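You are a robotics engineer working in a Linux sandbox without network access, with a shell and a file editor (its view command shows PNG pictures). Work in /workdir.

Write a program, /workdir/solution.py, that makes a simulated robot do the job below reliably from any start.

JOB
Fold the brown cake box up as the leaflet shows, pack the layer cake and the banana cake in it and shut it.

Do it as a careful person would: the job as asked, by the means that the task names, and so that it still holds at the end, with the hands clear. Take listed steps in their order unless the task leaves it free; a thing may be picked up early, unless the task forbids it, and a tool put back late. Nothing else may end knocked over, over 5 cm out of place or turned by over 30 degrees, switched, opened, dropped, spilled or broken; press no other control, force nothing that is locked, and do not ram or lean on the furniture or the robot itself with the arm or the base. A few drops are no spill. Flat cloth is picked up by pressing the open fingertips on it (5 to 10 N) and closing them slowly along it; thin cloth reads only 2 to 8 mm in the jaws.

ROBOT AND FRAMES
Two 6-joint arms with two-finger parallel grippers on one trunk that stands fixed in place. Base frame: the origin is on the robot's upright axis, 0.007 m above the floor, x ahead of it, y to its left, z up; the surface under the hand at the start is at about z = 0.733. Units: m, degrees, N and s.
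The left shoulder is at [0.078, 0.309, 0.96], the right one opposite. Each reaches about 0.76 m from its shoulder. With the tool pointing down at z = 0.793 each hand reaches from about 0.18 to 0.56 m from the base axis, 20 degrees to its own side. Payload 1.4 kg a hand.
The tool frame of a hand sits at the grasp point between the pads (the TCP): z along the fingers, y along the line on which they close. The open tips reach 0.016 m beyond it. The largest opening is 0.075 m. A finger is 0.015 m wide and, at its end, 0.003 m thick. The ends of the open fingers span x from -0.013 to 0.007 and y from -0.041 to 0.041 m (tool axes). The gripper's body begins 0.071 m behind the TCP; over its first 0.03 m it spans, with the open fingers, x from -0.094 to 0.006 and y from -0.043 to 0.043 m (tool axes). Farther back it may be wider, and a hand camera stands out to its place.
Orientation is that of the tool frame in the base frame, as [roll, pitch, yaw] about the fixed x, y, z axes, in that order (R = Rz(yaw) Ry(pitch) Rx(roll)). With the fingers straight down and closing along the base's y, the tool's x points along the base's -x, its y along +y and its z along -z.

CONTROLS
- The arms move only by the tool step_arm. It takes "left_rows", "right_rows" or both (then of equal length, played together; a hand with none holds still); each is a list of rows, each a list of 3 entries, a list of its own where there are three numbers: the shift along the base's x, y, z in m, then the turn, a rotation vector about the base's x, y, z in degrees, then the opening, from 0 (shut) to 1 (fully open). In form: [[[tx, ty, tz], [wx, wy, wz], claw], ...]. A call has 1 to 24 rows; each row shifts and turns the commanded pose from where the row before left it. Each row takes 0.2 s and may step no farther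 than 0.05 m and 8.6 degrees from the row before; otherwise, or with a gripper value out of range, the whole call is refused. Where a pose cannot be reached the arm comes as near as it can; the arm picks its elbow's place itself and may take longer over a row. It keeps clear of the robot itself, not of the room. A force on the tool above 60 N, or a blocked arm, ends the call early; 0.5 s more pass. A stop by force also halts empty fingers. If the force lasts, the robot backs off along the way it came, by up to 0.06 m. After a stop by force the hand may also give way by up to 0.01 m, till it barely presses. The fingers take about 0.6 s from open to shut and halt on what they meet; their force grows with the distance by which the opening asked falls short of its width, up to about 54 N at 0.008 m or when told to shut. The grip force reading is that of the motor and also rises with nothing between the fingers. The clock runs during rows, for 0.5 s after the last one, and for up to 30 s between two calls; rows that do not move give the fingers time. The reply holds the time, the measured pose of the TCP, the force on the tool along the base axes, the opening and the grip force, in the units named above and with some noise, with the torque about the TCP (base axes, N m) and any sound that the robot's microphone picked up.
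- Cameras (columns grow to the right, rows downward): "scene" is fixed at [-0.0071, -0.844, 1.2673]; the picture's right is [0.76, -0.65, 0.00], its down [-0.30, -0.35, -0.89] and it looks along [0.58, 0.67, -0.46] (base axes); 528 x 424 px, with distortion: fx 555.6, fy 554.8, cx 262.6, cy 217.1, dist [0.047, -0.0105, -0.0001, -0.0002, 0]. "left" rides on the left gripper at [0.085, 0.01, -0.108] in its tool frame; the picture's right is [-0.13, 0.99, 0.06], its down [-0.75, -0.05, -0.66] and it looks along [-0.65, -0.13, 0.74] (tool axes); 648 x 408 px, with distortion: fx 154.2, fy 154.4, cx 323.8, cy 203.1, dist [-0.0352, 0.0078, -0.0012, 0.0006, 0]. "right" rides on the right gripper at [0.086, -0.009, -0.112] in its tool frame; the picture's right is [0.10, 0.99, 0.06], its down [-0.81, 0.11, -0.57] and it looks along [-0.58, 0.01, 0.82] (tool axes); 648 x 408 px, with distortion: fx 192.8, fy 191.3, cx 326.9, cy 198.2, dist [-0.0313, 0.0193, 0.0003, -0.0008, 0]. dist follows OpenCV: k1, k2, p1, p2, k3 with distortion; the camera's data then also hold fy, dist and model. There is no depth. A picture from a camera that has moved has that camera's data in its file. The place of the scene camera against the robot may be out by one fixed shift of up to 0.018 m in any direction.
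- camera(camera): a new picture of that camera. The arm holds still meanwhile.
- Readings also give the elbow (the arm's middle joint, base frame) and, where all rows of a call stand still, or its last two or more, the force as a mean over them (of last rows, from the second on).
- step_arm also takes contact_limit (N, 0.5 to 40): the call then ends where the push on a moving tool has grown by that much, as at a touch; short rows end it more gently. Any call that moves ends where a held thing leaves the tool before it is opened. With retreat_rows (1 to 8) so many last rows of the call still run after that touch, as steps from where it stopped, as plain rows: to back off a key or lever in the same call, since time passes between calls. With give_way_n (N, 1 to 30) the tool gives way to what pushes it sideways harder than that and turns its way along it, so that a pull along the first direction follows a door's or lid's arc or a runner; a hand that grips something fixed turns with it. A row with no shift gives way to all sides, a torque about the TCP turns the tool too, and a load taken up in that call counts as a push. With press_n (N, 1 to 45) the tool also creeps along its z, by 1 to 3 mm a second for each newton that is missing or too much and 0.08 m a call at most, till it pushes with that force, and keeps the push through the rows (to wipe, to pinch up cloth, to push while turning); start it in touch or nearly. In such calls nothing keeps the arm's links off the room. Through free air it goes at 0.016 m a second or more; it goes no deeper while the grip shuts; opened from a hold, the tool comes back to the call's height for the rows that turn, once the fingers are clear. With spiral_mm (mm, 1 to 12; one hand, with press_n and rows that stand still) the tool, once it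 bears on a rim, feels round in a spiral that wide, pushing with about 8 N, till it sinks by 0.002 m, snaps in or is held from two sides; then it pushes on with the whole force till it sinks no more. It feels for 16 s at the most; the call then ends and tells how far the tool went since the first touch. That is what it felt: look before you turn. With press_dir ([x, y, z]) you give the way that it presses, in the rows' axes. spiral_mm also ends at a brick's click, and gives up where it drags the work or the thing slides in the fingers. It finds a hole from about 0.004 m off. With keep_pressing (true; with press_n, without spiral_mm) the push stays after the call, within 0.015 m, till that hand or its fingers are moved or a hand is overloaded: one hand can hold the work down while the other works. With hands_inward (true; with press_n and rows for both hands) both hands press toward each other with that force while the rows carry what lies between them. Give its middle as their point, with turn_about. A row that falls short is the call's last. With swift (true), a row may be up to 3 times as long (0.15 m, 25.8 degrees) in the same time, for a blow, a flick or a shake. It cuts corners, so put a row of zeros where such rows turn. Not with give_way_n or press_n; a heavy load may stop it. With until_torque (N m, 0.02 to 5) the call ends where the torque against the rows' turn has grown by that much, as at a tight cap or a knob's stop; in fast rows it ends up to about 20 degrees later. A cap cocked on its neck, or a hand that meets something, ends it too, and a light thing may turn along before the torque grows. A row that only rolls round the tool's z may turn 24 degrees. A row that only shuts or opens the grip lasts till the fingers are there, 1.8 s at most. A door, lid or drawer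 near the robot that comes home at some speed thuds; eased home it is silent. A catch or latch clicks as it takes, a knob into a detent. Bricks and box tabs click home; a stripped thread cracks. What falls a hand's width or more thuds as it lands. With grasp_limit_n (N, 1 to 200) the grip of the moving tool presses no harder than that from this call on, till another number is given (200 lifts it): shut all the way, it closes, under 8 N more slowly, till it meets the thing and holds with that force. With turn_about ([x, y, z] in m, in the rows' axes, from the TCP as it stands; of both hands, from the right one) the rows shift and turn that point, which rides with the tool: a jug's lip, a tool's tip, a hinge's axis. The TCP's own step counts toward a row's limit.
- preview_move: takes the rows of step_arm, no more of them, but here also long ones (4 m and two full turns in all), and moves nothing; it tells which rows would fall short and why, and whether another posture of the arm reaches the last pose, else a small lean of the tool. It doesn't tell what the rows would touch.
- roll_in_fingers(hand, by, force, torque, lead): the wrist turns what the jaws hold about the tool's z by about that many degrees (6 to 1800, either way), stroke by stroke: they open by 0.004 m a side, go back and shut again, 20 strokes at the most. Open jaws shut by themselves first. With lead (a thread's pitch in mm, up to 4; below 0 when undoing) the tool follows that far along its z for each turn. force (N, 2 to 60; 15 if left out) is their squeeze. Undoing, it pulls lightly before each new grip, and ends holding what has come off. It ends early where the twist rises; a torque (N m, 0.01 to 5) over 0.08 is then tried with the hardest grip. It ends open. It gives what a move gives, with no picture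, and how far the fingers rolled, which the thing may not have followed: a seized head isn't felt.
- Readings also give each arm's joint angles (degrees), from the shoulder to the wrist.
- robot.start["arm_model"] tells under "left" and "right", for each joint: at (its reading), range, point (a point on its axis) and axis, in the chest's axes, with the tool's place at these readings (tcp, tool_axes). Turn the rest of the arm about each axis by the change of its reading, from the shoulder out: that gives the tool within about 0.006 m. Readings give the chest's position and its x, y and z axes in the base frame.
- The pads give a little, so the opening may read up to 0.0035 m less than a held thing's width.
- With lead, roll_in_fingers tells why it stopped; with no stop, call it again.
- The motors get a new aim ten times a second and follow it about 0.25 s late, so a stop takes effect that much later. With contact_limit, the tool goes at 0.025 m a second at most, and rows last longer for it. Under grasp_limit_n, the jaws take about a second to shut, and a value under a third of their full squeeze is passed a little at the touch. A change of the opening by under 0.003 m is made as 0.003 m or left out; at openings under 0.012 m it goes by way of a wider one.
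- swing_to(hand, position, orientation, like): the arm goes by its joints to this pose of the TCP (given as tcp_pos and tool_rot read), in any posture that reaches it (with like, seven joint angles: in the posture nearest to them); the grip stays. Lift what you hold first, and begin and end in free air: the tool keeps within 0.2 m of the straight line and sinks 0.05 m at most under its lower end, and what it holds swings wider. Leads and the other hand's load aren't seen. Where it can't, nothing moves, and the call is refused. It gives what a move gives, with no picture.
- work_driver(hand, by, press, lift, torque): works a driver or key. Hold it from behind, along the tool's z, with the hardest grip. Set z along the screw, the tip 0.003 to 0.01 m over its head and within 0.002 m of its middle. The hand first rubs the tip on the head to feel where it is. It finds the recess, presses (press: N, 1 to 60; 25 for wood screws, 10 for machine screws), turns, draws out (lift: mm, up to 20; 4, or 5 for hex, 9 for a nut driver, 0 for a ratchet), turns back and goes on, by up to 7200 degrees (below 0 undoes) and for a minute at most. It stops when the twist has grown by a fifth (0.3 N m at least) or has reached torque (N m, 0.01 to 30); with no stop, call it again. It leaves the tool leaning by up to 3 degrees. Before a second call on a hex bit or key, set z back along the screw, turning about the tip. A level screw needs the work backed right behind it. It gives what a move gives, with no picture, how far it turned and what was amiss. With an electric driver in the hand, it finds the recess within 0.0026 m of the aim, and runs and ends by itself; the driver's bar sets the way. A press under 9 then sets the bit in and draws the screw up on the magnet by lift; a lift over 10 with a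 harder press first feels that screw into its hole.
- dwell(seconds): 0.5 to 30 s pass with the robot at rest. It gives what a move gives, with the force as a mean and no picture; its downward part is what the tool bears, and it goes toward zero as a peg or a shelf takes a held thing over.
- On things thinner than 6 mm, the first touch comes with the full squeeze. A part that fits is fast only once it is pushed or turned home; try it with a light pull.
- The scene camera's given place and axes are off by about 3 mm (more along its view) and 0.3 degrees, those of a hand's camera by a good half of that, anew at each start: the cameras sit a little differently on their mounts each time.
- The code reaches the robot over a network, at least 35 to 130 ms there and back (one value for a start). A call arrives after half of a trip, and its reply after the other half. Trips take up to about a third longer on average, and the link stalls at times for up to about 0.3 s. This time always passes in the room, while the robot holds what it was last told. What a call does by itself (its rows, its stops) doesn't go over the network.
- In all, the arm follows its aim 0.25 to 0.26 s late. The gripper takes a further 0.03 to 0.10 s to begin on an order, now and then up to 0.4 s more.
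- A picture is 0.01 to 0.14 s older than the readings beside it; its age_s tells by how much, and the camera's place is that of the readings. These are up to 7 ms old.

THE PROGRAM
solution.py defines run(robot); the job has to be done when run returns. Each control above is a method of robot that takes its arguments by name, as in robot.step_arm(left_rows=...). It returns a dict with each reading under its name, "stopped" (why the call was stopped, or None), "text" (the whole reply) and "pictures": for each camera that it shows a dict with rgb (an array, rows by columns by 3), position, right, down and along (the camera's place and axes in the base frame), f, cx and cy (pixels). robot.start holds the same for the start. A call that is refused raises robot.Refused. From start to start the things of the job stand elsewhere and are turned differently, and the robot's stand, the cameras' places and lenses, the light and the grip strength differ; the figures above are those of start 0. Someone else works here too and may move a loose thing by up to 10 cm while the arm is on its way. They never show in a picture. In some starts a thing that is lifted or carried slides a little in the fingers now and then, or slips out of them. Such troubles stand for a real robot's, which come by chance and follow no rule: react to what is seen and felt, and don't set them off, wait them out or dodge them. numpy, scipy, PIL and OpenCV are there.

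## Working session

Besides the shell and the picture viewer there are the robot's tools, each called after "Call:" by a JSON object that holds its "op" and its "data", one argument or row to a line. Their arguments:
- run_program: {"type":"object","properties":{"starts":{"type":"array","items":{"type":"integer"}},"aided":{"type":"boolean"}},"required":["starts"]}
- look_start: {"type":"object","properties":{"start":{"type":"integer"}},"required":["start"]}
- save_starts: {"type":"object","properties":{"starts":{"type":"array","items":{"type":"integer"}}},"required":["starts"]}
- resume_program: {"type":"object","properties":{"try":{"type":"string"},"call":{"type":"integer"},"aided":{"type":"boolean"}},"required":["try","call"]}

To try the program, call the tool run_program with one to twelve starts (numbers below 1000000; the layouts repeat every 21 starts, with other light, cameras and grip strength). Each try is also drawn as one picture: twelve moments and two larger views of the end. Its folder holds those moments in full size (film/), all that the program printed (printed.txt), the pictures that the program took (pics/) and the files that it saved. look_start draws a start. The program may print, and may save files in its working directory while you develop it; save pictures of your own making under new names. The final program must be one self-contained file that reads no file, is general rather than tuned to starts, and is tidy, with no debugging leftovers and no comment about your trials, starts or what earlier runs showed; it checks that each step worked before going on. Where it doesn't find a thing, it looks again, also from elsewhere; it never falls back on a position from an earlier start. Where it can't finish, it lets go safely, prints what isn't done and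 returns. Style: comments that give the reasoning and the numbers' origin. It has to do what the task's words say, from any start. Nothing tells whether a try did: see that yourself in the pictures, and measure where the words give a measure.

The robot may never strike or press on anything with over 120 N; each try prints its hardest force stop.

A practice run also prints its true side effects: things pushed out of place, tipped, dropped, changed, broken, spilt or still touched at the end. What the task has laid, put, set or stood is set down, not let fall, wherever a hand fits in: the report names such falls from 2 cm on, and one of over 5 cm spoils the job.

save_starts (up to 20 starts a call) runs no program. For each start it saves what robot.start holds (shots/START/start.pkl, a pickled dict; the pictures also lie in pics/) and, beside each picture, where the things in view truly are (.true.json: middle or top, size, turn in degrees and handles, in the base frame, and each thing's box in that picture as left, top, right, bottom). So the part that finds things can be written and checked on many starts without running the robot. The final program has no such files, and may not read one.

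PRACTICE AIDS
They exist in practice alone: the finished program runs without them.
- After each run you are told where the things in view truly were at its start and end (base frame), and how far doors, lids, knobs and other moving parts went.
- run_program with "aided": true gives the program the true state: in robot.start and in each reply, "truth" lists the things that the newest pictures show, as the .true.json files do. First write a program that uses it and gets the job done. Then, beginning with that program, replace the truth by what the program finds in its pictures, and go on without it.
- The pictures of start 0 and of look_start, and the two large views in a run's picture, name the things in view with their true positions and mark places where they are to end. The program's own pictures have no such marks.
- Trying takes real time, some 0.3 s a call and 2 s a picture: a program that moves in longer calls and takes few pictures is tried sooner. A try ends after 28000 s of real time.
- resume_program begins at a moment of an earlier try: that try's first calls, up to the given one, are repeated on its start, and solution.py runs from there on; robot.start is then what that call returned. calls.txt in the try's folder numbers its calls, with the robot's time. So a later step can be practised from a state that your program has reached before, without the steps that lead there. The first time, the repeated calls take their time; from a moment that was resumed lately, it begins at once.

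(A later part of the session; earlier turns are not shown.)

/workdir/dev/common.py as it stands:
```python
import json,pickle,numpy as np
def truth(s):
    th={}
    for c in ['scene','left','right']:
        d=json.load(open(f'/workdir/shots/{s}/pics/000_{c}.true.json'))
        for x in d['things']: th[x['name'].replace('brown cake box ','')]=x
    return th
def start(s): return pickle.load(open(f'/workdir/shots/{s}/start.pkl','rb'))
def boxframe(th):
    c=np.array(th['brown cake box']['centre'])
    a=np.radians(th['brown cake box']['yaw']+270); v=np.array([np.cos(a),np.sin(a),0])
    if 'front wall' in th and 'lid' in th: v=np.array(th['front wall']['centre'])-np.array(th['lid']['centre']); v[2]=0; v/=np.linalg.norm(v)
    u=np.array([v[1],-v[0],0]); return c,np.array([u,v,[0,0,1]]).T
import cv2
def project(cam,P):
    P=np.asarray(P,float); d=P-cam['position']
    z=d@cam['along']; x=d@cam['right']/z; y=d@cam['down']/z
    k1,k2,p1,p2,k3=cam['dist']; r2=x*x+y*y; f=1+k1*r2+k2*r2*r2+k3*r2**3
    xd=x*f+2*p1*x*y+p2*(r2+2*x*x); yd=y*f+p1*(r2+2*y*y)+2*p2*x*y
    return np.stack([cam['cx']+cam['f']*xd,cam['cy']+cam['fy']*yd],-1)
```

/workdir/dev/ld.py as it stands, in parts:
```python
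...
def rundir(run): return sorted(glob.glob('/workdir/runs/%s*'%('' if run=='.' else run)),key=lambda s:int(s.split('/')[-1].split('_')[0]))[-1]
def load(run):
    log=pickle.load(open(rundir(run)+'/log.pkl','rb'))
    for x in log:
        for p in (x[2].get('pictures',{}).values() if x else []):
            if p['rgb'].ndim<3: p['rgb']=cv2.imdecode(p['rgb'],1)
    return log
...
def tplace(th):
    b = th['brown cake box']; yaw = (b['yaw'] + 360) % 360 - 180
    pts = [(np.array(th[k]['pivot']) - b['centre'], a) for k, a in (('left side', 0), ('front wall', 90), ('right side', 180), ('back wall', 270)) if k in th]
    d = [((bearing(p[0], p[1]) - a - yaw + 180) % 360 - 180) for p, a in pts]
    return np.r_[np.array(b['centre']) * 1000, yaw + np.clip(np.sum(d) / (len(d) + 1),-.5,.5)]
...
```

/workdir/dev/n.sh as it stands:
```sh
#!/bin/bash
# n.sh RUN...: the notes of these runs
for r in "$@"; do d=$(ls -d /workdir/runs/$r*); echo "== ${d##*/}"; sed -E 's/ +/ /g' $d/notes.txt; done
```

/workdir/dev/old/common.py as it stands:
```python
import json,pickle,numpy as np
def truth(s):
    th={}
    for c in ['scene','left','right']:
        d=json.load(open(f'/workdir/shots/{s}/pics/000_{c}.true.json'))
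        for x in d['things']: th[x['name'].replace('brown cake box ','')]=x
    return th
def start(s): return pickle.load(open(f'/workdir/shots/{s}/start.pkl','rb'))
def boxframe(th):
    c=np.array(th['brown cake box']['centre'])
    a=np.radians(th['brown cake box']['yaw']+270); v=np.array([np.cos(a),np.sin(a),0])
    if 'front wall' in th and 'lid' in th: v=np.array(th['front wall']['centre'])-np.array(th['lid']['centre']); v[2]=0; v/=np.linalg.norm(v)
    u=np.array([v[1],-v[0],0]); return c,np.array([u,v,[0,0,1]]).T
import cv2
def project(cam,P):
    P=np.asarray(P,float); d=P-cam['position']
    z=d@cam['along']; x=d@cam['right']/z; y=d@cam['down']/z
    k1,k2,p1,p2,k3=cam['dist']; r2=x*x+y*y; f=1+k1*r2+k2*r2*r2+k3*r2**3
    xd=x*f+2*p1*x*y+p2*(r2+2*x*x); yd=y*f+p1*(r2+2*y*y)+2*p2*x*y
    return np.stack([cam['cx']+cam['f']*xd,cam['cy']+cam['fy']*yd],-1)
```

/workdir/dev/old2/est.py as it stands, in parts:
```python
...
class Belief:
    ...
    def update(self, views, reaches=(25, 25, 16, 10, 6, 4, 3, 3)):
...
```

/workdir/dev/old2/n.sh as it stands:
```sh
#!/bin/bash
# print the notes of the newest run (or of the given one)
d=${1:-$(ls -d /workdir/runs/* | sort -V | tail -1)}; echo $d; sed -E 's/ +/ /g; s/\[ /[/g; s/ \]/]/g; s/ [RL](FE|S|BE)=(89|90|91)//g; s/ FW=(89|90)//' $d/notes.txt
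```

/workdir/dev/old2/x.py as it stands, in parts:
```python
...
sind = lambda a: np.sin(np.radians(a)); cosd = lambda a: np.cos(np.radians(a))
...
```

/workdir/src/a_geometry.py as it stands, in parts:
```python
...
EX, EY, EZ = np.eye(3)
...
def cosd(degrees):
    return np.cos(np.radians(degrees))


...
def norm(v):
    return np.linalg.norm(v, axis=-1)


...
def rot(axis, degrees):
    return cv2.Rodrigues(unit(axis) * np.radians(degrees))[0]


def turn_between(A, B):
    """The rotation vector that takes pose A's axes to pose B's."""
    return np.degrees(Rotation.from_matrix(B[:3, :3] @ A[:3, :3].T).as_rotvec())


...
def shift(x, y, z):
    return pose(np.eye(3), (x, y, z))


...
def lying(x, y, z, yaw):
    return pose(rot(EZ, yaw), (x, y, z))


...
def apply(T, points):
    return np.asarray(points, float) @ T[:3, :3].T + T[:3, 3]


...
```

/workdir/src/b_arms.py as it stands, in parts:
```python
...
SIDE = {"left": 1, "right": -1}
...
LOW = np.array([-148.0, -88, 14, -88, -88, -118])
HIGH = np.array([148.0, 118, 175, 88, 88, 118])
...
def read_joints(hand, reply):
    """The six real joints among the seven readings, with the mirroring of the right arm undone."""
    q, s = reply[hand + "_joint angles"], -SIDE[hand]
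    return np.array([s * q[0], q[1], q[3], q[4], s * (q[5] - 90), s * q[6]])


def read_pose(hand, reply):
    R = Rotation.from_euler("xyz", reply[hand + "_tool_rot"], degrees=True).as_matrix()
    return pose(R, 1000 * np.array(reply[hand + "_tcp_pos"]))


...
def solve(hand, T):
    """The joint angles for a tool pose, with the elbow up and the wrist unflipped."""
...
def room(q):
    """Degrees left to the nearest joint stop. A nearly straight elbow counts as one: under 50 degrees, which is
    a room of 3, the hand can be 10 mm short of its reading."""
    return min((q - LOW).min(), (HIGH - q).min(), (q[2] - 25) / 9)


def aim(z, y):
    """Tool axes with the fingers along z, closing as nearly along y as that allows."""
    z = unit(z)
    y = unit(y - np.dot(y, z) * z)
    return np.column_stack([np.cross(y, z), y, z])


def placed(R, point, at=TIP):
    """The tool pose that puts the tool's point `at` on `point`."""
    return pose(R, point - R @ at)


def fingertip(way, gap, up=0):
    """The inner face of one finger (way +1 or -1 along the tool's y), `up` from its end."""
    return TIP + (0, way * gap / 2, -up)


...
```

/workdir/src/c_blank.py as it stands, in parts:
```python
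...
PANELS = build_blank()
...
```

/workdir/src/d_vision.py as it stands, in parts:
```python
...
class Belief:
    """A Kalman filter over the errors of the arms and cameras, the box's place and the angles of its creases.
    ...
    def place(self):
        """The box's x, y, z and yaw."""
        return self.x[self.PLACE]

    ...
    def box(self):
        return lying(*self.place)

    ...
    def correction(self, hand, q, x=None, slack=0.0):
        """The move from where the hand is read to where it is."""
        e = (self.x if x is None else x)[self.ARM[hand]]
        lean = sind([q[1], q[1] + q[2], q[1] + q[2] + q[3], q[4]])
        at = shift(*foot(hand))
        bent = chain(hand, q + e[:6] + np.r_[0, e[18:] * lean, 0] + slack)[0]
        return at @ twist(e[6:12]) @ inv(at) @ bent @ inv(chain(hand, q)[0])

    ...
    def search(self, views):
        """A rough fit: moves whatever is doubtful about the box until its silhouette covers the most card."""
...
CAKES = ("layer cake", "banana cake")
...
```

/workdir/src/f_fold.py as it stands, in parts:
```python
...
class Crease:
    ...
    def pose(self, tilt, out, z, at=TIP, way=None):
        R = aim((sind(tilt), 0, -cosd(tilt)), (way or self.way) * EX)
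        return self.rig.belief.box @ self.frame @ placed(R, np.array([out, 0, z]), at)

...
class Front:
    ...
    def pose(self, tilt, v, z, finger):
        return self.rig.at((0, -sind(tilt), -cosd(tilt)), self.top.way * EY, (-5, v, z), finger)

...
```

```bash
cd /workdir/dev; export OMP_NUM_THREADS=1; cat ld.py; cat tab.py | head -40; cat > /tmp/blk.py <<'E'
import sys; sys.path.insert(0,'/workdir/dev')
from ld import *
for run in sys.argv[1:]:
    L=load(run); cmd={}
    for i,x in enumerate(L):
        if not x: continue
        n,k,r=x
        if 'left_tcp_pos' not in r: continue
        if not cmd: cmd={h:read_pose(h,r) for h in SIDE}; continue
        for h in SIDE:
            rows=k.get(h+'_rows',[]) ; m=re.search(r'row (\d+)',r['stopped'] or '')
            for row in rows[:int(m[1]) if m else 99]:
                cmd[h]=pose(rot(row[1],norm(np.array(row[1])))@cmd[h][:3,:3],cmd[h][:3,3]+1000*np.array(row[0]))
            if rows:
                T=read_pose(h,r if not r['stopped'] else prev); d=norm((cmd[h]-T)[:3,3]); 
                if d>85 or 'block' in (r['stopped'] or ''): print(run,i,h,'d%.0f a%.0f'%(d,norm(turn_between(T,cmd[h]))),np.round(solve(h,cmd[h])-solve(h,T),1),r[h+'_wrist_force'],'BLOCK %d/%d'%(int(m[1]),len(rows)) if r['stopped'] else '')
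        if r['stopped']: cmd={h:read_pose(h,r) for h in SIDE}
        prev=r
E
python3 /tmp/blk.py 047_start0 047_start3 047_start4 046_start7 044_start5
```

```text
import glob,pickle,json,sys,time
for f in sorted(glob.glob('/workdir/src/[a-y]_*.py')): exec(compile(open(f).read(),f,'exec'))
np.set_printoptions(precision=1,suppress=True,linewidth=200)
def rundir(run): return sorted(glob.glob('/workdir/runs/%s*'%('' if run=='.' else run)),key=lambda s:int(s.split('/')[-1].split('_')[0]))[-1]
def load(run):
    log=pickle.load(open(rundir(run)+'/log.pkl','rb'))
    for x in log:
        for p in (x[2].get('pictures',{}).values() if x else []):
            if p['rgb'].ndim<3: p['rgb']=cv2.imdecode(p['rgb'],1)
    return log
def reading(log,i):
    while 'left_tcp_pos' not in log[i][2]: i-=1
    return log[i][2]
def sheet(ims,nc=2,name='/tmp/a.png'):
    H=max(i.shape[0] for i in ims); W=max(i.shape[1] for i in ims); nc=min(nc,len(ims)); out=np.zeros((H*((len(ims)+nc-1)//nc),W*nc,3),np.uint8)
    for k,i in enumerate(ims): out[k//nc*H:k//nc*H+i.shape[0],k%nc*W:k%nc*W+i.shape[1]]=i
    cv2.imwrite(name,out)
from common import truth,start,boxframe
import common
TK = {'near side':'right side','far side':'left side','near front ear':'right front ear','far front ear':'left front ear','near back ear':'right back ear','far back ear':'left back ear',
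      'front':'front wall','top':'wall top','inner':'inner wall','back':'back wall','lid':'lid','near wing':'right lid wing','far wing':'left lid wing','flap':'lid flap'}
def tplace(th):
    b = th['brown cake box']; yaw = (b['yaw'] + 360) % 360 - 180
    pts = [(np.array(th[k]['pivot']) - b['centre'], a) for k, a in (('left side', 0), ('front wall', 90), ('right side', 180), ('back wall', 270)) if k in th]
    d = [((bearing(p[0], p[1]) - a - yaw + 180) % 360 - 180) for p, a in pts]
    return np.r_[np.array(b['centre']) * 1000, yaw + np.clip(np.sum(d) / (len(d) + 1),-.5,.5)]
def overlay(b,v,label=''):
    im=np.clip(v.rgb[...,::-1]*(0.55+0.45*v.clear[...,None]),0,255).astype(np.uint8).copy(); T=inv(b.camera(v)); fr=b.frames(b.x)
    for n in PANELS: cv2.polylines(im,[np.int32(16*v.project(apply(T@fr[n],RIMS[n])))],True,(255,120,0),1,cv2.LINE_AA,4)
    for p in b.outline(v,T,fr)[2]: cv2.circle(im,tuple(np.int32(16*p)),16,(0,255,0),-1,cv2.LINE_AA,4)
    if v.name!='scene': im=im[::-1,::-1].copy()
    cv2.putText(im,label,(4,16),0,0.55,(0,255,255),2); return im
import sys,glob,pickle,numpy as np
log=pickle.load(open(glob.glob('/workdir/runs/%s*'%sys.argv[1])[0]+'/log.pkl','rb')); last=None
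for i in eval(sys.argv[2]):
    if i>=len(log): break
    r=log[i][2]; t={x['name'].replace('brown cake box ',''):x for x in r.get('truth',[])}
    if not all(k in t for k in('front wall','wall top','inner wall')) or 'left_grip_width' not in r: continue
    a=np.array([t[k]['now'] for k in('front wall','wall top','inner wall')]); c=np.radians(np.cumsum(a)); L=np.array([53,6.8,54.1])
    if last is not None and np.abs(a-last).max()<0.15 and not r.get('heard'): continue
    last=a; print(i,a,'tab %.1f %.2f'%(81.5+L@np.cos(c),L@np.sin(c)),'hinge %.1f'%(81.5+L[:2]@np.cos(c[:2])),'w%.1f %.0fN'%(r['left_grip_width']*1e3,r['left_grip_force']),r.get('heard',''))
047_start0 149 right d101 a18 [ -0.1   7.8   2.3 -23.6  11.4   4.6] [-3.3, -0.2, 34.4] 
047_start0 163 right d100 a17 [ -0.4   7.7   3.1 -23.2  11.4   3.8] [-1.7, 0.4, 33.5] 
047_start0 190 right d86 a10 [-0.2  7.2  3.8 -3.2  6.2 -0.1] [-0.2, -0.4, 23.4] 
047_start0 192 right d135 a24 [-0.1  6.1  4.6 12.4  3.6 -3. ] [3.6, 1.8, 18.4] 
047_start0 207 right d139 a24 [ 0.2  6.   5.1 12.4  3.6 -2.6] [4.3, 0.2, 19.8] 
047_start0 236 right d122 a23 [ 0.1  6.2  3.  13.1  1.5 -1.8] [-0.9, 0.7, 20.1] 
047_start0 237 right d246 a52 [ 0.2 12.6  4.5 34.   0.1 -4.5] [-3.1, -1.5, 8.8] BLOCK 7/7
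047_start0 238 right d163 a29 [ 0.2  5.2  8.5 14.5  2.8 -2.3] [-2.2, -1.7, 47.4] 
047_start0 254 right d193 a42 [-1.2  2.6  4.2 34.2  0.3 -4.3] [-1.6, -1.3, 3.2] BLOCK 7/7
047_start0 255 right d151 a27 [-0.2  4.9  7.6 14.   2.9 -2.3] [-2.0, -3.8, 48.7] 
047_start0 271 right d177 a40 [-1.2  2.   2.4 34.7  1.  -4.3] [0.3, -0.4, 3.2] BLOCK 7/7
047_start0 272 right d141 a27 [-0.2  4.6  6.1 15.3  3.6 -2. ] [-0.5, -4.9, 43.9] 
047_start3 90 right d89 a16 [-0.1  6.4  3.6  5.8  4.6 -0.3] [-2.9, -0.5, 23.5] 
047_start3 91 right d98 a18 [ 0.   6.7  3.8  7.4  4.  -0.5] [2.3, 0.8, 24.3] 
047_start3 104 right d90 a17 [-0.1  6.4  3.5  6.1  4.5 -0.3] [0.5, 1.1, 23.6] 
047_start3 105 right d97 a18 [ 0.2  6.2  4.   7.6  4.3 -0.2] [-0.5, -2.1, 21.4] 
047_start3 149 right d104 a19 [ -0.2   7.5   2.  -24.3  11.5   4.6] [-0.9, -0.2, 33.6] 
047_start3 172 right d86 a10 [ 0.   7.9  3.  -3.   6.2  0.9] [0.1, -0.2, 24.1] 
047_start3 174 right d142 a25 [ 0.4  6.9  4.4 13.5  3.8 -1.8] [3.3, 0.9, 23.1] 
047_start3 187 right d139 a25 [ 0.3  6.8  4.2 13.2  4.4 -2.1] [4.0, 1.5, 22.3] 
047_start3 217 right d117 a22 [-0.1  6.2  3.  12.4  1.4 -1.6] [-7.9, -3.3, 24.1] 
047_start3 218 right d240 a51 [ 0.  12.7  4.5 33.  -0.  -4.3] [-2.8, -2.0, 6.3] BLOCK 7/7
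047_start3 219 right d156 a27 [ 0.4  5.7  8.5 12.3  2.9 -2.3] [-6.7, -5.8, 48.8] 
047_start3 235 right d188 a41 [-1.   3.1  4.4 32.3 -0.2 -4.4] [-0.9, -0.8, 3.5] BLOCK 7/7
047_start3 236 right d143 a26 [-0.   5.6  7.1 12.5  2.2 -2.4] [-8.5, -7.2, 52.3] 
047_start4 99 right d89 a17 [0.  6.1 3.4 7.1 3.6 0. ] [-0.5, 0.4, 21.7] 
047_start4 112 right d91 a17 [-0.2  6.2  3.6  7.2  3.8 -0.1] [0.3, 0.1, 24.0] 
047_start4 157 right d110 a20 [ -0.3   7.7   2.1 -24.9  12.3   5. ] [-2.1, 1.0, 34.9] 
047_start4 173 right d107 a19 [ -0.3   7.5   2.2 -23.6  12.7   4.9] [-3.0, 1.3, 35.8] 
047_start4 201 right d119 a22 [-0.   5.9  3.3 12.2  3.5 -2. ] [0.8, 1.8, 18.6] 
047_start4 215 right d133 a24 [ 0.2  5.9  4.4 13.2  4.  -2.1] [1.9, 2.6, 16.3] 
047_start4 250 right d111 a21 [-0.2  5.4  3.1 12.3  1.6 -1.7] [-0.2, 0.6, 14.3] 
047_start4 251 right d231 a49 [-0.2 11.4  4.6 32.8  2.  -4.2] [-3.4, -1.1, 5.7] BLOCK 7/7
047_start4 252 right d147 a25 [ 0.4  5.9  8.1 11.2  0.9 -1.7] [0.5, -0.8, 44.8] 
047_start4 266 right d187 a41 [-0.6  2.3  4.1 33.8  0.7 -3.6] [-0.6, -0.4, 0.9] BLOCK 7/7
047_start4 267 right d142 a27 [ 0.4  5.   6.  15.6  1.7 -2. ] [-0.8, -2.0, 38.5] 
047_start4 281 right d167 a35 [-0.5  2.2  4.8 27.7  0.6 -3.3] [1.5, 1.5, 23.3] 
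047_start4 378 right d133 a20 [1.7 6.2 9.8 1.6 7.1 3.2] [-3.2, -0.9, 22.8] 
047_start4 445 right d88 a12 [ 1.7  3.3  8.4 -2.2  5.3  2.8] [-2.0, -0.5, 14.1] 
047_start4 463 left d87 a4 [-0.3  9.4  3.8 -9.8 -2.3  0.2] [-1.3, 3.5, 32.2] 
047_start4 492 right d117 a24 [ 2.6  6.5  1.1 15.2  7.6 -0.7] [-1.5, 0.2, 22.7] 
047_start4 506 right d118 a25 [ 2.3  5.3  1.5 16.7  7.7 -1.3] [2.1, 1.5, 18.4] 
047_start4 520 right d118 a25 [ 2.6  6.2  1.1 16.1  8.  -0.6] [3.8, 0.5, 20.3] 
047_start4 551 right d98 a19 [-0.4  4.9  3.  10.3  3.2 -1.9] [-0.9, -0.2, 16.3] 
047_start4 552 right d122 a24 [-0.3  5.6  4.5 13.   3.3 -2.5] [0.9, 0.5, 19.3] 
047_start4 822 left d118 a18 [  0.8   5.5   9.2  -4.3 -14.3   4.6] [-6.8, 1.9, 23.1] 
047_start4 823 left d120 a18 [  0.4   5.9   9.3  -5.2 -14.7   4.5] [-5.5, 2.6, 26.1] 
047_start4 824 left d99 a17 [  0.8   2.6   8.3   0.6 -12.2   2.4] [4.0, -3.7, 12.6] 
047_start4 825 left d111 a19 [  1.3   3.    8.4   2.6 -12.8   3.6] [-1.0, -2.8, 16.5] 
044_start5 58 left d124 a77 [-11.9 -29.7  29.3   4.8 -22.2  65.1] [2.9, -0.5, 0.0] 
044_start5 60 left d125 a76 [-11.   12.8 -45.6  49.1 -11.6  62.8] [5.6, -1.4, 1.9] 
044_start5 61 left d124 a76 [ -1.6  17.  -50.1  51.3   4.8  75.2] [9.3, 0.7, 3.3] 
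044_start5 63 left d123 a77 [-15.6 -25.6   9.5  18.  -24.6  59.8] [0.4, 0.0, -0.5] 
044_start5 64 left d120 a77 [-15.5 -26.3  11.7  17.8 -24.4  59.8] [-2.7, 0.7, 1.6] 
044_start5 66 left d121 a77 [-15.1 -26.9  12.1  17.  -24.4  60.2] [-3.1, -0.1, -0.7] 
044_start5 67 left d121 a76 [-15.2 -28.3  15.6  15.1 -24.4  59.9] [-0.8, -0.5, 2.7] 
044_start5 68 left d122 a77 [-15.3 -28.6  15.8  14.9 -24.5  60. ] [0.2, -0.1, -0.4] 
044_start5 70 left d126 a77 [-15.3 -29.1  13.8  15.6 -24.7  60.1] [0.8, -0.4, -3.4] 
044_start5 71 left d126 a77 [-15.2 -27.6  11.3  16.9 -24.7  60.2] [-0.8, 0.5, -4.0] 
044_start5 72 left d124 a77 [-11.4 -17.4  10.8  15.2 -21.7  62.5] [-12.2, 2.0, -1.7] 
044_start5 73 left d124 a77 [-11.6 -17.7  11.7  14.7 -21.8  62.5] [-4.1, -0.1, -0.9] 
044_start5 74 left d117 a77 [-11.5 -18.9  16.1  11.5 -21.8  62.4] [1.8, -1.0, 4.5] 
044_start5 75 left d117 a77 [-11.5 -18.8  15.9  11.6 -21.8  62.4] [-0.4, -0.1, 0.8] 
044_start5 76 left d126 a77 [-11.3 -17.5  10.9  15.6 -21.3  62.8] [1.2, -0.7, -1.7] 
044_start5 77 left d127 a77 [-11.4 -16.9   9.5  16.2 -21.3  62.7] [-6.6, 0.6, -1.5] 
044_start5 78 left d125 a77 [ -6.6 -38.1  42.5 -17.8 -16.2  70.1] [10.5, -4.8, 3.7] 
044_start5 80 left d126 a76 [ -1.5  17.  -50.8  51.7   4.7  75.4] [8.8, 0.4, 2.2] 
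044_start5 82 left d122 a77 [-17.1 -27.1   5.1  21.1 -20.4  57.2] [6.4, -0.7, 2.4] 
044_start5 174 right d121 a20 [ 0.   6.8  4.3  8.7 -6.   2.9] [4.7, 1.2, 21.3] 
044_start5 190 right d115 a19 [-0.3  6.2  4.6  7.7 -5.9  2.5] [1.1, 0.1, 21.6] 
044_start5 224 right d101 a19 [-0.4  6.   3.   7.8 -8.4  1.9] [-2.5, -1.1, 17.7] 
044_start5 225 right d160 a30 [ -0.3  10.2   6.   10.3 -13.7   2.2] [-1.8, -0.3, 32.1] 
044_start5 236 left d92 a17 [-0.2  4.6  2.9  8.7 -3.  -0.8] [2.4, -2.9, 15.0] 
044_start5 318 right d121 a22 [-0.2  6.7  3.7 11.2  4.1  1. ] [0.1, -0.6, 21.3] 
044_start5 378 left d95 a8 [-0.4  9.5  4.8 -7.4 -4.4  0.2] [0.2, 1.5, 34.3] 
044_start5 398 right d108 a19 [ 0.2  4.6  4.3  9.4 -6.6  2. ] [2.6, 0.8, 19.1] 
044_start5 411 right d113 a20 [ 0.   5.3  4.6  8.7 -7.4  1.7] [3.1, 0.8, 22.9] 
044_start5 443 right d99 a19 [-0.1  5.6  2.9  9.  -6.1  1.9] [-1.7, 0.4, 19.0] 
044_start5 444 right d108 a20 [-0.1  6.6  3.4  9.  -7.3  1.8] [-1.7, 0.0, 20.0] 
```

```bash
cd /workdir/dev; export OMP_NUM_THREADS=1; cat top.py t_top.py common.py | head -80; python3 - <<'E'
import json,glob
t=json.load(open(glob.glob('/workdir/shots/3/pics/*scene.true.json')[0]))
for x in (t if isinstance(t,list) else t.get('things',t)): 
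    if 'cake box ' not in x['name']: print(x)
E
```

```text
from common import *
import sys
def top(s,N=300,x0=0.1,x1=1.0,y0=-0.75,y1=0.6):
    st=start(s); th=truth(s); z=th['brown cake box']['centre'][2]
    k=N/(y1-y0); H=int((x1-x0)*k)
    X,Y=np.meshgrid(x1-np.arange(H)/k,y1-np.arange(N)/k,indexing='ij'); P=np.stack([X,Y,X*0+z],-1)
    out=np.zeros((H,N,3),np.uint8)
    for c in ('left','right','scene'):
        cam=st['pictures'][c]; px=project(cam,P).astype(np.float32); d=P-cam['position']; zz=d@cam['along']
        h,w=cam['rgb'].shape[:2]
        ok=(zz>0.4*np.linalg.norm(d,axis=-1))&(px[...,0]>0)&(px[...,0]<w-1)&(px[...,1]>0)&(px[...,1]<h-1)
        im=cv2.remap(cam['rgb'],px[...,0],px[...,1],cv2.INTER_LINEAR); out[ok]=im[ok]
    out=out[...,::-1].copy()
    for x in (0.3,0.4,0.5): cv2.line(out,(0,int((x1-x)*k)),(N,int((x1-x)*k)),(255,0,0) if x!=0.4 else (0,0,255),1)
    for y in (-0.3,0,0.3): cv2.line(out,(int((y1-y)*k),H-12),(int((y1-y)*k),H),(0,255,255),2)
    cv2.putText(out,str(s),(4,16),0,0.55,(0,255,255),2)
    return out
ims=[top(s,N=380,x0=0.15,x1=0.9,y0=-0.7,y1=0.65) for s in range(21)]+[top(s,N=380,x0=0.15,x1=0.9,y0=-0.7,y1=0.65) for s in (21,22,23)]
cv2.imwrite('/tmp/a.png',np.vstack([np.hstack(ims[i:i+4]) for i in range(0,24,4)]))
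from ld import *
ims=[]; B={}
for s in range(21):
    st=start(s); vs=[View(n,st['pictures'][n],st) for n in ('scene','right','left')]
    b=find_blank(vs); acc=0; n=0
    for v in vs:
        im,seen=from_above(b,v,v.rgb,b.place[2]-1.5); w=seen[...,None]*(1 if v.name=='scene' else 3.); acc=acc+im*w; n=n+w
    im=np.uint8(np.clip(acc/np.maximum(n,1)*1.2,0,255))[::-1,::-1,::-1].copy()
    for x in (300,400,700): im[149-(x-100)//5,::4]=(0,0,255)
    for y in (0,300): im[::4,279-(y+750)//5]=(0,0,255)
    cv2.putText(im,str(s),(4,16),0,0.55,(0,255,255),2); ims.append(im)
sheet(ims,5)
import json,pickle,numpy as np
def truth(s):
    th={}
    for c in ['scene','left','right']:
        d=json.load(open(f'/workdir/shots/{s}/pics/000_{c}.true.json'))
        for x in d['things']: th[x['name'].replace('brown cake box ','')]=x
    return th
def start(s): return pickle.load(open(f'/workdir/shots/{s}/start.pkl','rb'))
def boxframe(th):
    c=np.array(th['brown cake box']['centre'])
    a=np.radians(th['brown cake box']['yaw']+270); v=np.array([np.cos(a),np.sin(a),0])
    if 'front wall' in th and 'lid' in th: v=np.array(th['front wall']['centre'])-np.array(th['lid']['centre']); v[2]=0; v/=np.linalg.norm(v)
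    u=np.array([v[1],-v[0],0]); return c,np.array([u,v,[0,0,1]]).T
import cv2
def project(cam,P):
    P=np.asarray(P,float); d=P-cam['position']
    z=d@cam['along']; x=d@cam['right']/z; y=d@cam['down']/z
    k1,k2,p1,p2,k3=cam['dist']; r2=x*x+y*y; f=1+k1*r2+k2*r2*r2+k3*r2**3
    xd=x*f+2*p1*x*y+p2*(r2+2*x*x); yd=y*f+p1*(r2+2*y*y)+2*p2*x*y
    return np.stack([cam['cx']+cam['f']*xd,cam['cy']+cam['fy']*yd],-1)
{'name': 'brown cake box', 'centre': [0.466, -0.052, 0.744], 'size': [0.183, 0.163, 0.003], 'yaw': -165.0, 'tilt': 0, 'foot_top_z': [0.743, 0.746], 'box': [140, 226, 259, 296]}
{'name': 'layer cake', 'centre': [0.653, 0.106, 0.759], 'size': [0.116, 0.043, 0.033], 'yaw': -157.0, 'tilt': 0, 'foot_top_z': [0.743, 0.776], 'box': [245, 187, 295, 220]}
{'name': 'banana cake', 'centre': [0.521, 0.329, 0.759], 'size': [0.116, 0.043, 0.033], 'yaw': -137.0, 'tilt': 0, 'foot_top_z': [0.743, 0.776], 'box': [181, 156, 221, 185]}
```

```bash
cd /workdir/dev; export OMP_NUM_THREADS=1; python3 top.py
```

```text
(no output)
```

View /tmp/a.png

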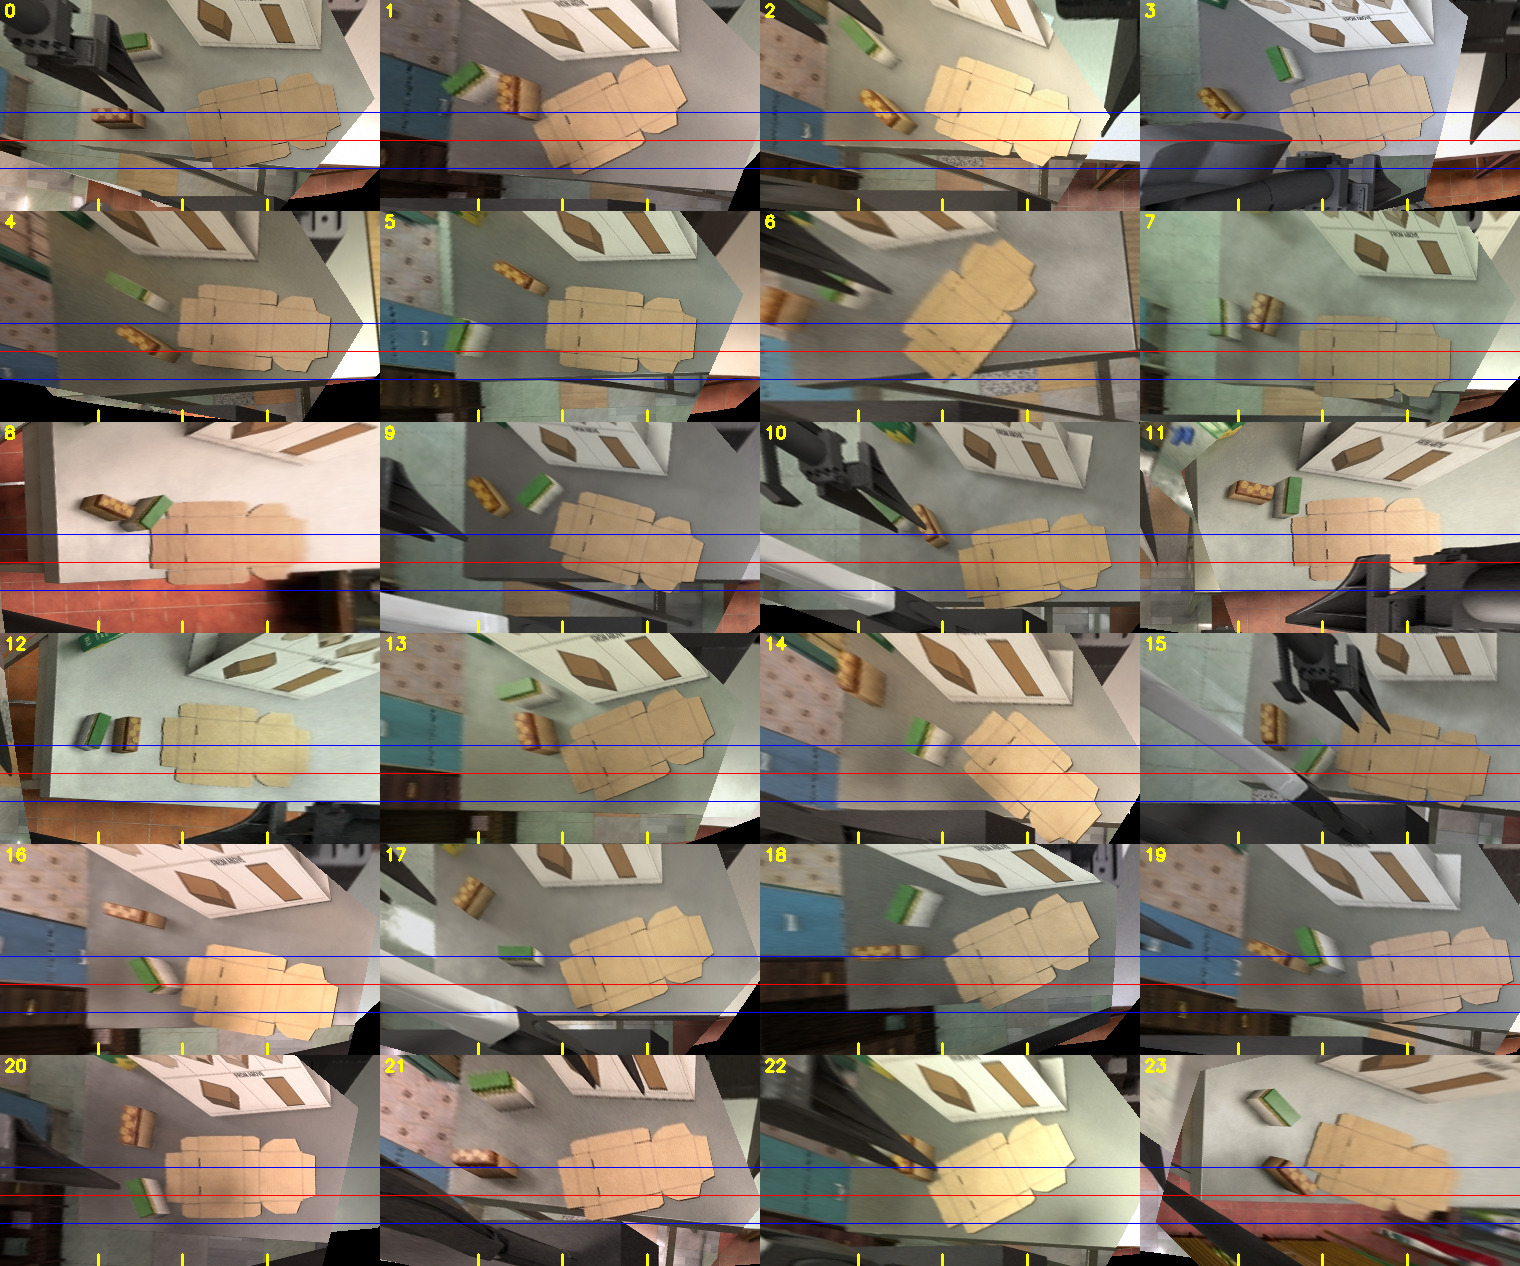

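```bash
cd /workdir/dev; export OMP_NUM_THREADS=1; ./n.sh 047_start2 | cut -c1-1200 | tail -3; python3 tr.py 047_start2 right 108 140 "near side"; echo; python3 tr.py 047_start3 right 86 112 "near side"
```

```text
[81] <42 lay q90 -1,-2,1> LEFT carry_cake: lay635,122,757,0 <64 ban q92 2,3,0> carry_cake: ban593,248,757,0 #1 done
[255] <84 86,95 0,4,0> stroke: <98 97,94 -2,0,0> stroke: box511,-138,743,-19 <113 93,93 -1,1,1> stroke: <127 92,92 -1,1,0> stroke: <142 91,93 0,2,0> stroke: box499,-140,743,-18 <157 93,92 0,1,1> stroke: <173 89,92 0,2,0> stroke: box492,-142,743,-17 <188 91,92 0,1,0> stroke: <203 95,92 0,0,0> stroke: ns=3 box484,-143,743,-16 <217 96,93 0,1,0> stroke: <232 95,92 0,1,0> stroke: box474,-145,743,-16 <247 96,92 0,0,1 nbe~-3> LIMIT(fold_up/stroke J6 3) stroke: FAILED the near side does not stay up 
[266] END cpu 13
108 dw w17 0N -82,3,13 -97,1,20 F 1,2,-21 | 1 d-5,0,-1,0 
109 13 g75 w75 0N -83,4,46 -149,-1,82 F 2,1,1 | 1 d-4,-1,0,0 
110 2 g75 w75 0N -71,12,82 -139,6,112 F -8,-5,1 | 1 d-4,-1,0,0 
111 6 g75 w75 0N -141,-13,105 -212,-36,104 F -3,-5,0 | 1 d-4,-1,0,0 
114 3 g75 w75 0N -84,4,74 -156,-15,73 F 5,3,0 | 1 d-4,-1,0,0 
115 3 g75 w75 0N -76,9,9 -149,-10,7 F 1,1,-2 | 1 d-4,-1,0,0 
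116 1 g75 w75 0N -76,9,6 -148,-10,3 F -1,-1,1 | 1 d-4,-1,0,0 
117 1 g75 w75 0N -77,7,4 -149,-12,2 F 3,2,0 | 1 d-4,-1,0,0 
118 1 g75 w75 0N -75,11,6 -147,-8,3 F 1,0,0 | 1 d-4,-1,0,0 
119 11 g75 w74 0N -80,2,7 -152,-18,5 F 4,3,-25 | 1 d-4,-1,-1,0 
120 1 g0 w73 8N -75,6,8 -145,-13,4 F -1,-2,-20 | 1 d-4,-1,-1,0 
121 5 g0 w48 0N -84,4,13 -126,-1,35 F 5,3,-23 | 1 d-5,-1,-1,0 
122 dw w19 0N -71,12,13 -89,10,20 F -5,-3,-20 | 1 d-8,-1,-1,0 
123 13 g75 w75 0N -76,12,49 -143,7,82 F -4,-3,2 | 1 d-6,-2,0,0 
124 2 g75 w75 0N -74,13,84 -142,7,114 F -4,-2,0 | 1 d-6,-2,0,0 
125 6 g75 w75 0N -141,-15,105 -212,-38,103 F -3,-2,0 | 1 d-6,-2,0,0 
128 2 g75 w75 0N -83,3,72 -156,-15,72 F 6,4,0 | 1 d-6,-2,0,0 
129 1 g75 w75 0N -81,3,73 -153,-15,72 F 7,4,0 | 1 d-6,-2,0,0 
130 3 g75 w75 0N -68,14,11 -141,-4,6 F -4,-2,1 | 1 d-6,-2,0,0 
131 1 g75 w75 0N -73,10,7 -146,-8,4 F -1,-1,1 | 1 d-6,-2,0,0 
132 1 g75 w75 0N -76,8,6 -149,-10,4 F 1,0,-1 | 1 d-6,-2,0,0 
133 1 g75 w75 0N -74,9,7 -146,-9,4 F 0,0,0 | 1 d-6,-2,0,0 
134 11 g75 w74 0N -80,-1,4 -152,-20,3 F 4,3,-25 | 1 d-6,-3,-1,0 
135 1 g0 w71 11N -79,1,6 -147,-17,4 F 3,1,-22 | 1 d-7,-3,-1,0 
136 5 g0 w48 0N -78,5,14 -121,0,35 F 2,1,-23 | 2 d-8,-3,-1,1 
137 dw w18 0N -73,7,12 -89,6,19 F -6,-1,-20 | 2 d-10,-3,-1,1 
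138 13 g75 w75 0N -83,5,46 -148,1,83 F 3,2,2 | 2 d-10,-3,-1,1 
139 2 g75 w75 0N -76,12,80 -143,6,113 F -2,-2,1 | 2 d-10,-3,-1,1 

86 3 g75 w75 0N -71,2,11 -146,2,7 F -2,-1,-1 | 0  
87 1 g75 w75 0N -75,1,9 -150,1,6 F 0,0,-1 | 0  
88 1 g75 w75 0N -67,0,11 -142,1,6 F -5,-2,1 | 0  
89 1 g75 w75 0N -74,1,9 -149,1,6 F 0,-2,-2 | 0  
90 11 g75 w75 0N -81,2,4 -156,1,3 F 3,0,-24 | 0  
91 1 g0 w67 21N -72,3,8 -139,3,5 F -2,0,-24 | 0  
92 5 g0 w64 6N -82,0,12 -138,-1,43 F 2,1,-25 | 39  
93 dw w64 6N -82,0,11 -137,-1,42 F 2,1,-23 | 39  
94 13 g75 w73 0N -73,1,43 -138,1,76 F -7,-1,3 | 16 d-5,-2,0,0 
95 2 g75 w73 0N -80,1,75 -145,1,109 F -3,0,1 | 16 d-5,-2,0,0 
96 6 g75 w73 0N -143,-41,107 -216,-41,106 F -4,-2,0 | 16 d-5,-2,0,0 
99 3 g75 w73 0N -74,-1,80 -147,-1,76 F -3,0,1 | 16 d-5,-2,0,0 
100 3 g75 w73 0N -78,-1,10 -152,-1,8 F 2,0,-2 | 16 d-5,-2,0,0 
101 1 g75 w73 0N -84,-3,5 -158,-3,4 F 5,1,-2 | 16 d-5,-2,0,0 
102 1 g75 w73 0N -74,0,8 -147,0,5 F 0,0,1 | 16 d-5,-2,0,0 
103 1 g75 w73 0N -71,-1,9 -145,0,6 F -2,0,0 | 16 d-5,-2,0,0 
104 11 g75 w73 0N -74,2,7 -147,2,4 F -1,-1,-24 | 16 d-5,-2,0,0 
105 1 g0 w65 14N -79,-1,4 -144,-1,2 F 1,2,-21 | 16 d-6,-2,0,0 
106 5 g0 w59 7N -85,-2,10 -136,-2,39 F 5,0,-22 | 55 d-6,-2,0,0 
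107 dw w59 7N -80,-1,10 -132,-2,38 F 0,1,-22 | 56 d-6,-2,0,0 
108 13 g75 w74 0N -85,-2,44 -150,-1,80 F 2,1,1 | 26 d-12,-4,0,1 
109 2 g75 w74 0N -76,0,75 -142,1,109 F -5,0,2 | 26 d-12,-4,0,1 
110 6 g75 w74 0N -140,-41,107 -214,-41,106 F -6,-1,0 | 26 d-12,-4,0,1 
```

```bash
cd /workdir/dev; export OMP_NUM_THREADS=1; cat > /tmp/feas.py <<'E'
import sys; sys.path.insert(0,'/workdir/dev')
from ld import *
def P(box,name,along,way,tilt,out,z):
    _, at, axis, _ = PANELS[name]
    F=pose(np.column_stack([np.cross(EZ, axis), -axis, EZ]), at + np.abs(axis) * along)
    return box@F@placed(aim((sind(tilt), 0, -cosd(tilt)), way * EX),np.array([out,0,z]))
def rm(h,box,name,along,way,t=28):
    qs=[solve(h,P(box,name,along,way,*a)) for a in ((0,25,0),(0,0,0),(t,-10,20),(t,20,20))]
    q=min(qs,key=room); return room(q),1+np.r_[np.minimum(q-LOW,HIGH-q),(q[2]-25)/9].argmin()
if __name__=='__main__':
  for s in range(21):
    p=tplace(truth(s)); box=lying(*p); o=[]
    for h in ('right','left'):
        for name in ('near side','far side'):
            b=max(((*rm(h,box,name,a,w),a,w) for a in (-55,0,55) for w in (1,-1)))
            o.append('%s %s %5.1f J%d a%3d w%2d'%(h[0],name[0],*b))
    print('%2d'%s,np.round(p[[0,1,3]]),' | '.join(o),'| now %.1f J%d'%max(rm('right',box,'near side',0,w) for w in (1,-1)))
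E
python3 /tmp/feas.py; cat x.py
```

```text
 0 [ 466. -208.   12.] r n   6.0 J7 a-55 w 1 | r f   0.1 J7 a-55 w-1 | l n  -2.4 J4 a-55 w-1 | l f  -1.2 J7 a 55 w 1 | now 5.9 J7
 1 [ 454. -124.   26.] r n   5.2 J7 a 55 w-1 | r f  -1.2 J7 a 55 w 1 | l n  -1.2 J7 a  0 w-1 | l f  -1.2 J7 a 55 w 1 | now 5.2 J7
 2 [ 519. -135.  -19.] r n   2.5 J7 a-55 w 1 | r f  -1.2 J7 a 55 w-1 | l n -15.1 J4 a-55 w-1 | l f  -1.2 J7 a 55 w 1 | now -13.1 J4
 3 [466. -52.  15.] r n   2.9 J4 a-55 w-1 | r f  -1.2 J7 a 55 w 1 | l n  -6.1 J4 a-55 w-1 | l f  -1.2 J7 a 55 w 1 | now 1.2 J4
 4 [ 497. -177.   -6.] r n   5.4 J7 a-55 w-1 | r f  -1.2 J7 a 55 w 1 | l n -11.1 J4 a-55 w-1 | l f  -1.2 J7 a 55 w 1 | now 4.8 J7
 5 [ 488. -129.   -6.] r n   5.6 J7 a-55 w-1 | r f  -1.2 J7 a 55 w 1 | l n -11.7 J4 a-55 w-1 | l f  -1.2 J7 a 55 w 1 | now -0.9 J4
 6 [479. -88.  51.] r n   4.9 J7 a 55 w 1 | r f  -1.2 J7 a 55 w 1 | l n  -1.2 J7 a 55 w-1 | l f  -1.2 J7 a 55 w 1 | now 2.9 J6
 7 [ 389. -125.   -1.] r n   8.1 J7 a-55 w 1 | r f   6.2 J7 a-55 w 1 | l n  -8.2 J4 a-55 w-1 | l f  -1.2 J7 a 55 w 1 | now 7.0 J7
 8 [466. -64.   1.] r n   4.5 J6 a-55 w-1 | r f  -1.2 J7 a 55 w 1 | l n  -9.5 J4 a-55 w-1 | l f  -1.2 J7 a 55 w 1 | now -3.2 J4
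 9 [ 479. -159.  -15.] r n   5.2 J7 a-55 w 1 | r f   3.0 J7 a-55 w 1 | l n -12.8 J4 a-55 w-1 | l f  -1.2 J7 a 55 w 1 | now 3.5 J7
10 [ 405. -258.   10.] r n   8.7 J7 a 55 w-1 | r f   5.5 J7 a 55 w 1 | l n  -1.2 J7 a  0 w-1 | l f  -1.2 J7 a 55 w 1 | now 8.7 J7
11 [489. -79.   3.] r n   4.1 J7 a-55 w-1 | r f  -1.2 J7 a 55 w 1 | l n -10.4 J4 a-55 w-1 | l f  -1.2 J7 a 55 w 1 | now 1.3 J4
12 [ 505. -137.   -4.] r n   4.7 J7 a-55 w-1 | r f  -1.2 J7 a 55 w 1 | l n -10.8 J4 a-55 w-1 | l f  -1.2 J7 a 55 w 1 | now 2.7 J6
13 [ 477. -186.   22.] r n   5.3 J7 a  0 w 1 | r f  -1.2 J7 a 55 w 1 | l n  -1.2 J7 a 55 w-1 | l f  -1.2 J7 a 55 w 1 | now 5.3 J7
14 [ 421. -283.  -42.] r n   8.8 J7 a-55 w 1 | r f   6.3 J7 a-55 w-1 | l n -16.6 J4 a-55 w-1 | l f  -1.2 J7 a 55 w 1 | now 7.4 J7
15 [ 448. -247.  -11.] r n   7.8 J7 a-55 w-1 | r f   4.3 J7 a-55 w 1 | l n  -9.8 J4 a-55 w-1 | l f  -1.2 J7 a 55 w 1 | now 7.5 J7
16 [ 391. -223.  -10.] r n   9.8 J7 a-55 w-1 | r f   7.0 J7 a-55 w 1 | l n  -9.4 J4 a-55 w-1 | l f  -1.2 J7 a 55 w 1 | now 8.4 J7
17 [ 459. -213.   20.] r n   6.5 J7 a  0 w 1 | r f   1.7 J7 a  0 w-1 | l n  -1.2 J7 a 55 w-1 | l f  -1.2 J7 a 55 w 1 | now 6.5 J7
18 [ 482. -217.   24.] r n   5.8 J7 a 55 w 1 | r f  -1.2 J7 a 55 w 1 | l n  -1.2 J7 a 55 w-1 | l f  -1.2 J7 a 55 w 1 | now 5.7 J7
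19 [ 424. -349.   10.] r n   8.6 J7 a 55 w 1 | r f   5.4 J7 a 55 w-1 | l n  -1.2 J7 a  0 w-1 | l f  -1.2 J7 a 55 w 1 | now 8.4 J7
20 [ 463. -150.    1.] r n   6.4 J7 a-55 w-1 | r f   1.5 J7 a-55 w 1 | l n  -7.7 J4 a-55 w-1 | l f  -1.2 J7 a 55 w 1 | now 6.0 J7
def experiment(rig):
    for hand, b in ((rig.left, -45), (rig.right, 20)):
        for pitch, height in ((0, 120), (-20, 70), (-15, 200)):
            for r in (300, 350, 400, 440, 470, 500, 530, 440, 350):
                p = foot(hand.name) + r * np.array([cosd(b), sind(b), 0]); p[2] = rig.belief.place[2] + height
                T = pose(hand.facing(p, 0, pitch), p)
                if hand.room(T) > 2: hand.move(T); rig.view(hand.name)
        hand.rest()
STEPS[1] = ('x', experiment)
```

```bash
cd /workdir/dev; export OMP_NUM_THREADS=1; ./n.sh 047_start0 | cut -c1-700 | sed -n 2,3p; cat > trb.py <<'E'
"""trb.py RUN hand a b: the fingertips in the base frame (less the calibration's offset), with the true cakes"""
from ld import *
run,h,a,b=sys.argv[1:5]; L=load(run); S,K=pickle.load(open(rundir(run)+'/states.pkl','rb')); a,b=int(a),int(b)
c=min(k for k in S if k>=a) if max(S)>=a else max(S); st=pickle.loads(S[c]); B=Belief(st['x'],st['cov']); th={}; old={}
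f=lambda v:','.join('%d'%x for x in np.round(v))
for i,x in enumerate(L[:b]):
    if not x: continue
    n,k,r=x; th.update({x['name']:x for x in r.get('truth',[])})
    if i<a or h+'_grip_width' not in r: continue
    q=read_joints(h,r); T=shift(*-st['off'][:2],-B.place[2]+1.5)@B.correction(h,q)@read_pose(h,r); w=r[h+'_grip_width']*1e3; rows=k.get(h+'_rows')
    now={c:c[:3]+f(np.r_[1000*np.array(th[c]['centre']),th[c]['yaw'],th[c]['tilt']]) for c in CAKES if c in th}
    print(i,'%d g%.0f'%(len(rows),rows[-1][2]*75) if rows else n[:2],'w%.0f %.0fN'%(w,r[h+'_grip_force']),f(apply(T,fingertip(1,w))),f(apply(T,fingertip(-1,w))),'z',f(10*T[:3,2]),'F',f(r[h+'_wrist_force']),'q',f(q),*[v for c,v in now.items() if v!=old.get(c)],r['stopped'] or '',r.get('heard') or ''); old=now
E
python3 trb.py 047_start0 left 55 80
```

```text
[35] cal 98,96,93,84,98,80,96,94,96,98,99,93,95,88 off -3,-1,4,-1 box466,-208,734,12 lay714,145,750,0 ban474,204,750,0 #0 done
[80] <42 lay q81 9,-16,-1> carry_cake: lay620,137,750,0 <62 ban q90 0,-5,-1> {66 heard: crack} carry_cake: ban600,240,750,0 #1 done
55 1 g61 w61 0N 590,169,108 586,111,87 z 8,2,-6 F 0,0,-2 q -27,42,93,-1,-32,2 lay620,137,750,169,0 ban474,204,750,91,0  
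56 12 g75 w75 0N 566,152,214 493,151,196 z 2,-1,-10 F -11,3,-3 q -23,44,51,72,-4,68  
58 24 g75 w75 0N 509,255,198 581,250,217 z 3,0,-10 F 10,1,3 q 0,37,62,68,-1,-86  
60 6 g75 w75 0N 441,203,80 515,203,80 z 0,5,-9 F -1,1,0 q -20,50,69,74,-30,-112  
61 2 g75 w75 0N 438,202,47 513,202,47 z 0,5,-9 F 0,0,2 q -21,52,72,70,-30,-112  
63 1 g66 w66 0N 441,201,45 507,201,45 z 0,5,-9 F 0,0,0 q -21,52,72,69,-30,-112  
64 3 g66 w66 0N 440,202,10 506,202,10 z 0,5,-9 F -6,2,2 q -21,56,75,63,-30,-112  
65 1 g0 w43 0N 451,203,8 494,203,8 z 0,5,-9 F -2,1,1 q -21,56,75,63,-30,-112 ban472,204,750,90,0  
66 dw w42 6N 451,202,8 494,202,8 z 0,5,-9 F -1,1,1 q -21,56,75,63,-30,-112  crack
67 1 g0 w42 6N 452,203,16 495,203,16 z 0,5,-9 F -6,3,-1 q -20,56,74,65,-30,-112 ban473,204,757,90,0  
68 2 g0 w42 6N 454,201,51 496,201,50 z 0,5,-9 F -4,2,-3 q -21,52,71,70,-30,-112 ban475,203,792,90,0  
69 18 g0 w42 6N 602,258,59 597,216,59 z 5,-1,-9 F 2,-1,0 q -7,52,72,29,-2,0 ban598,240,801,-7,1  
70 1 g0 w42 6N 605,256,55 600,214,55 z 5,-1,-9 F 5,0,0 q -7,52,72,28,-2,1 ban601,240,797,-7,0  
71 1 g0 w42 6N 605,257,54 600,215,54 z 5,-1,-9 F 0,0,-1 q -7,52,72,28,-2,1 ban601,240,796,-7,0  
72 5 g0 w42 6N 604,256,8 599,214,8 z 5,-1,-9 F 5,0,2 q -7,57,75,20,-2,1 ban600,240,750,-7,0  
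73 1 g54 w55 0N 605,263,8 599,209,8 z 5,-1,-9 F -1,1,0 q -7,57,75,20,-2,1  
74 4 g54 w55 0N 610,262,68 603,208,68 z 5,-1,-9 F 4,0,-1 q -7,51,71,28,-2,1  
75 1 g54 w55 0N 610,264,81 603,210,81 z 5,-1,-9 F -1,0,-1 q -7,50,70,31,-2,1  
76 12 g75 w74 0N 565,151,217 493,150,199 z 2,-1,-10 F 5,-2,0 q -23,43,52,72,-3,68  
78 24 g75 w74 0N 511,253,195 583,248,214 z 3,0,-10 F 10,0,2 q 0,38,62,67,0,-86  
```

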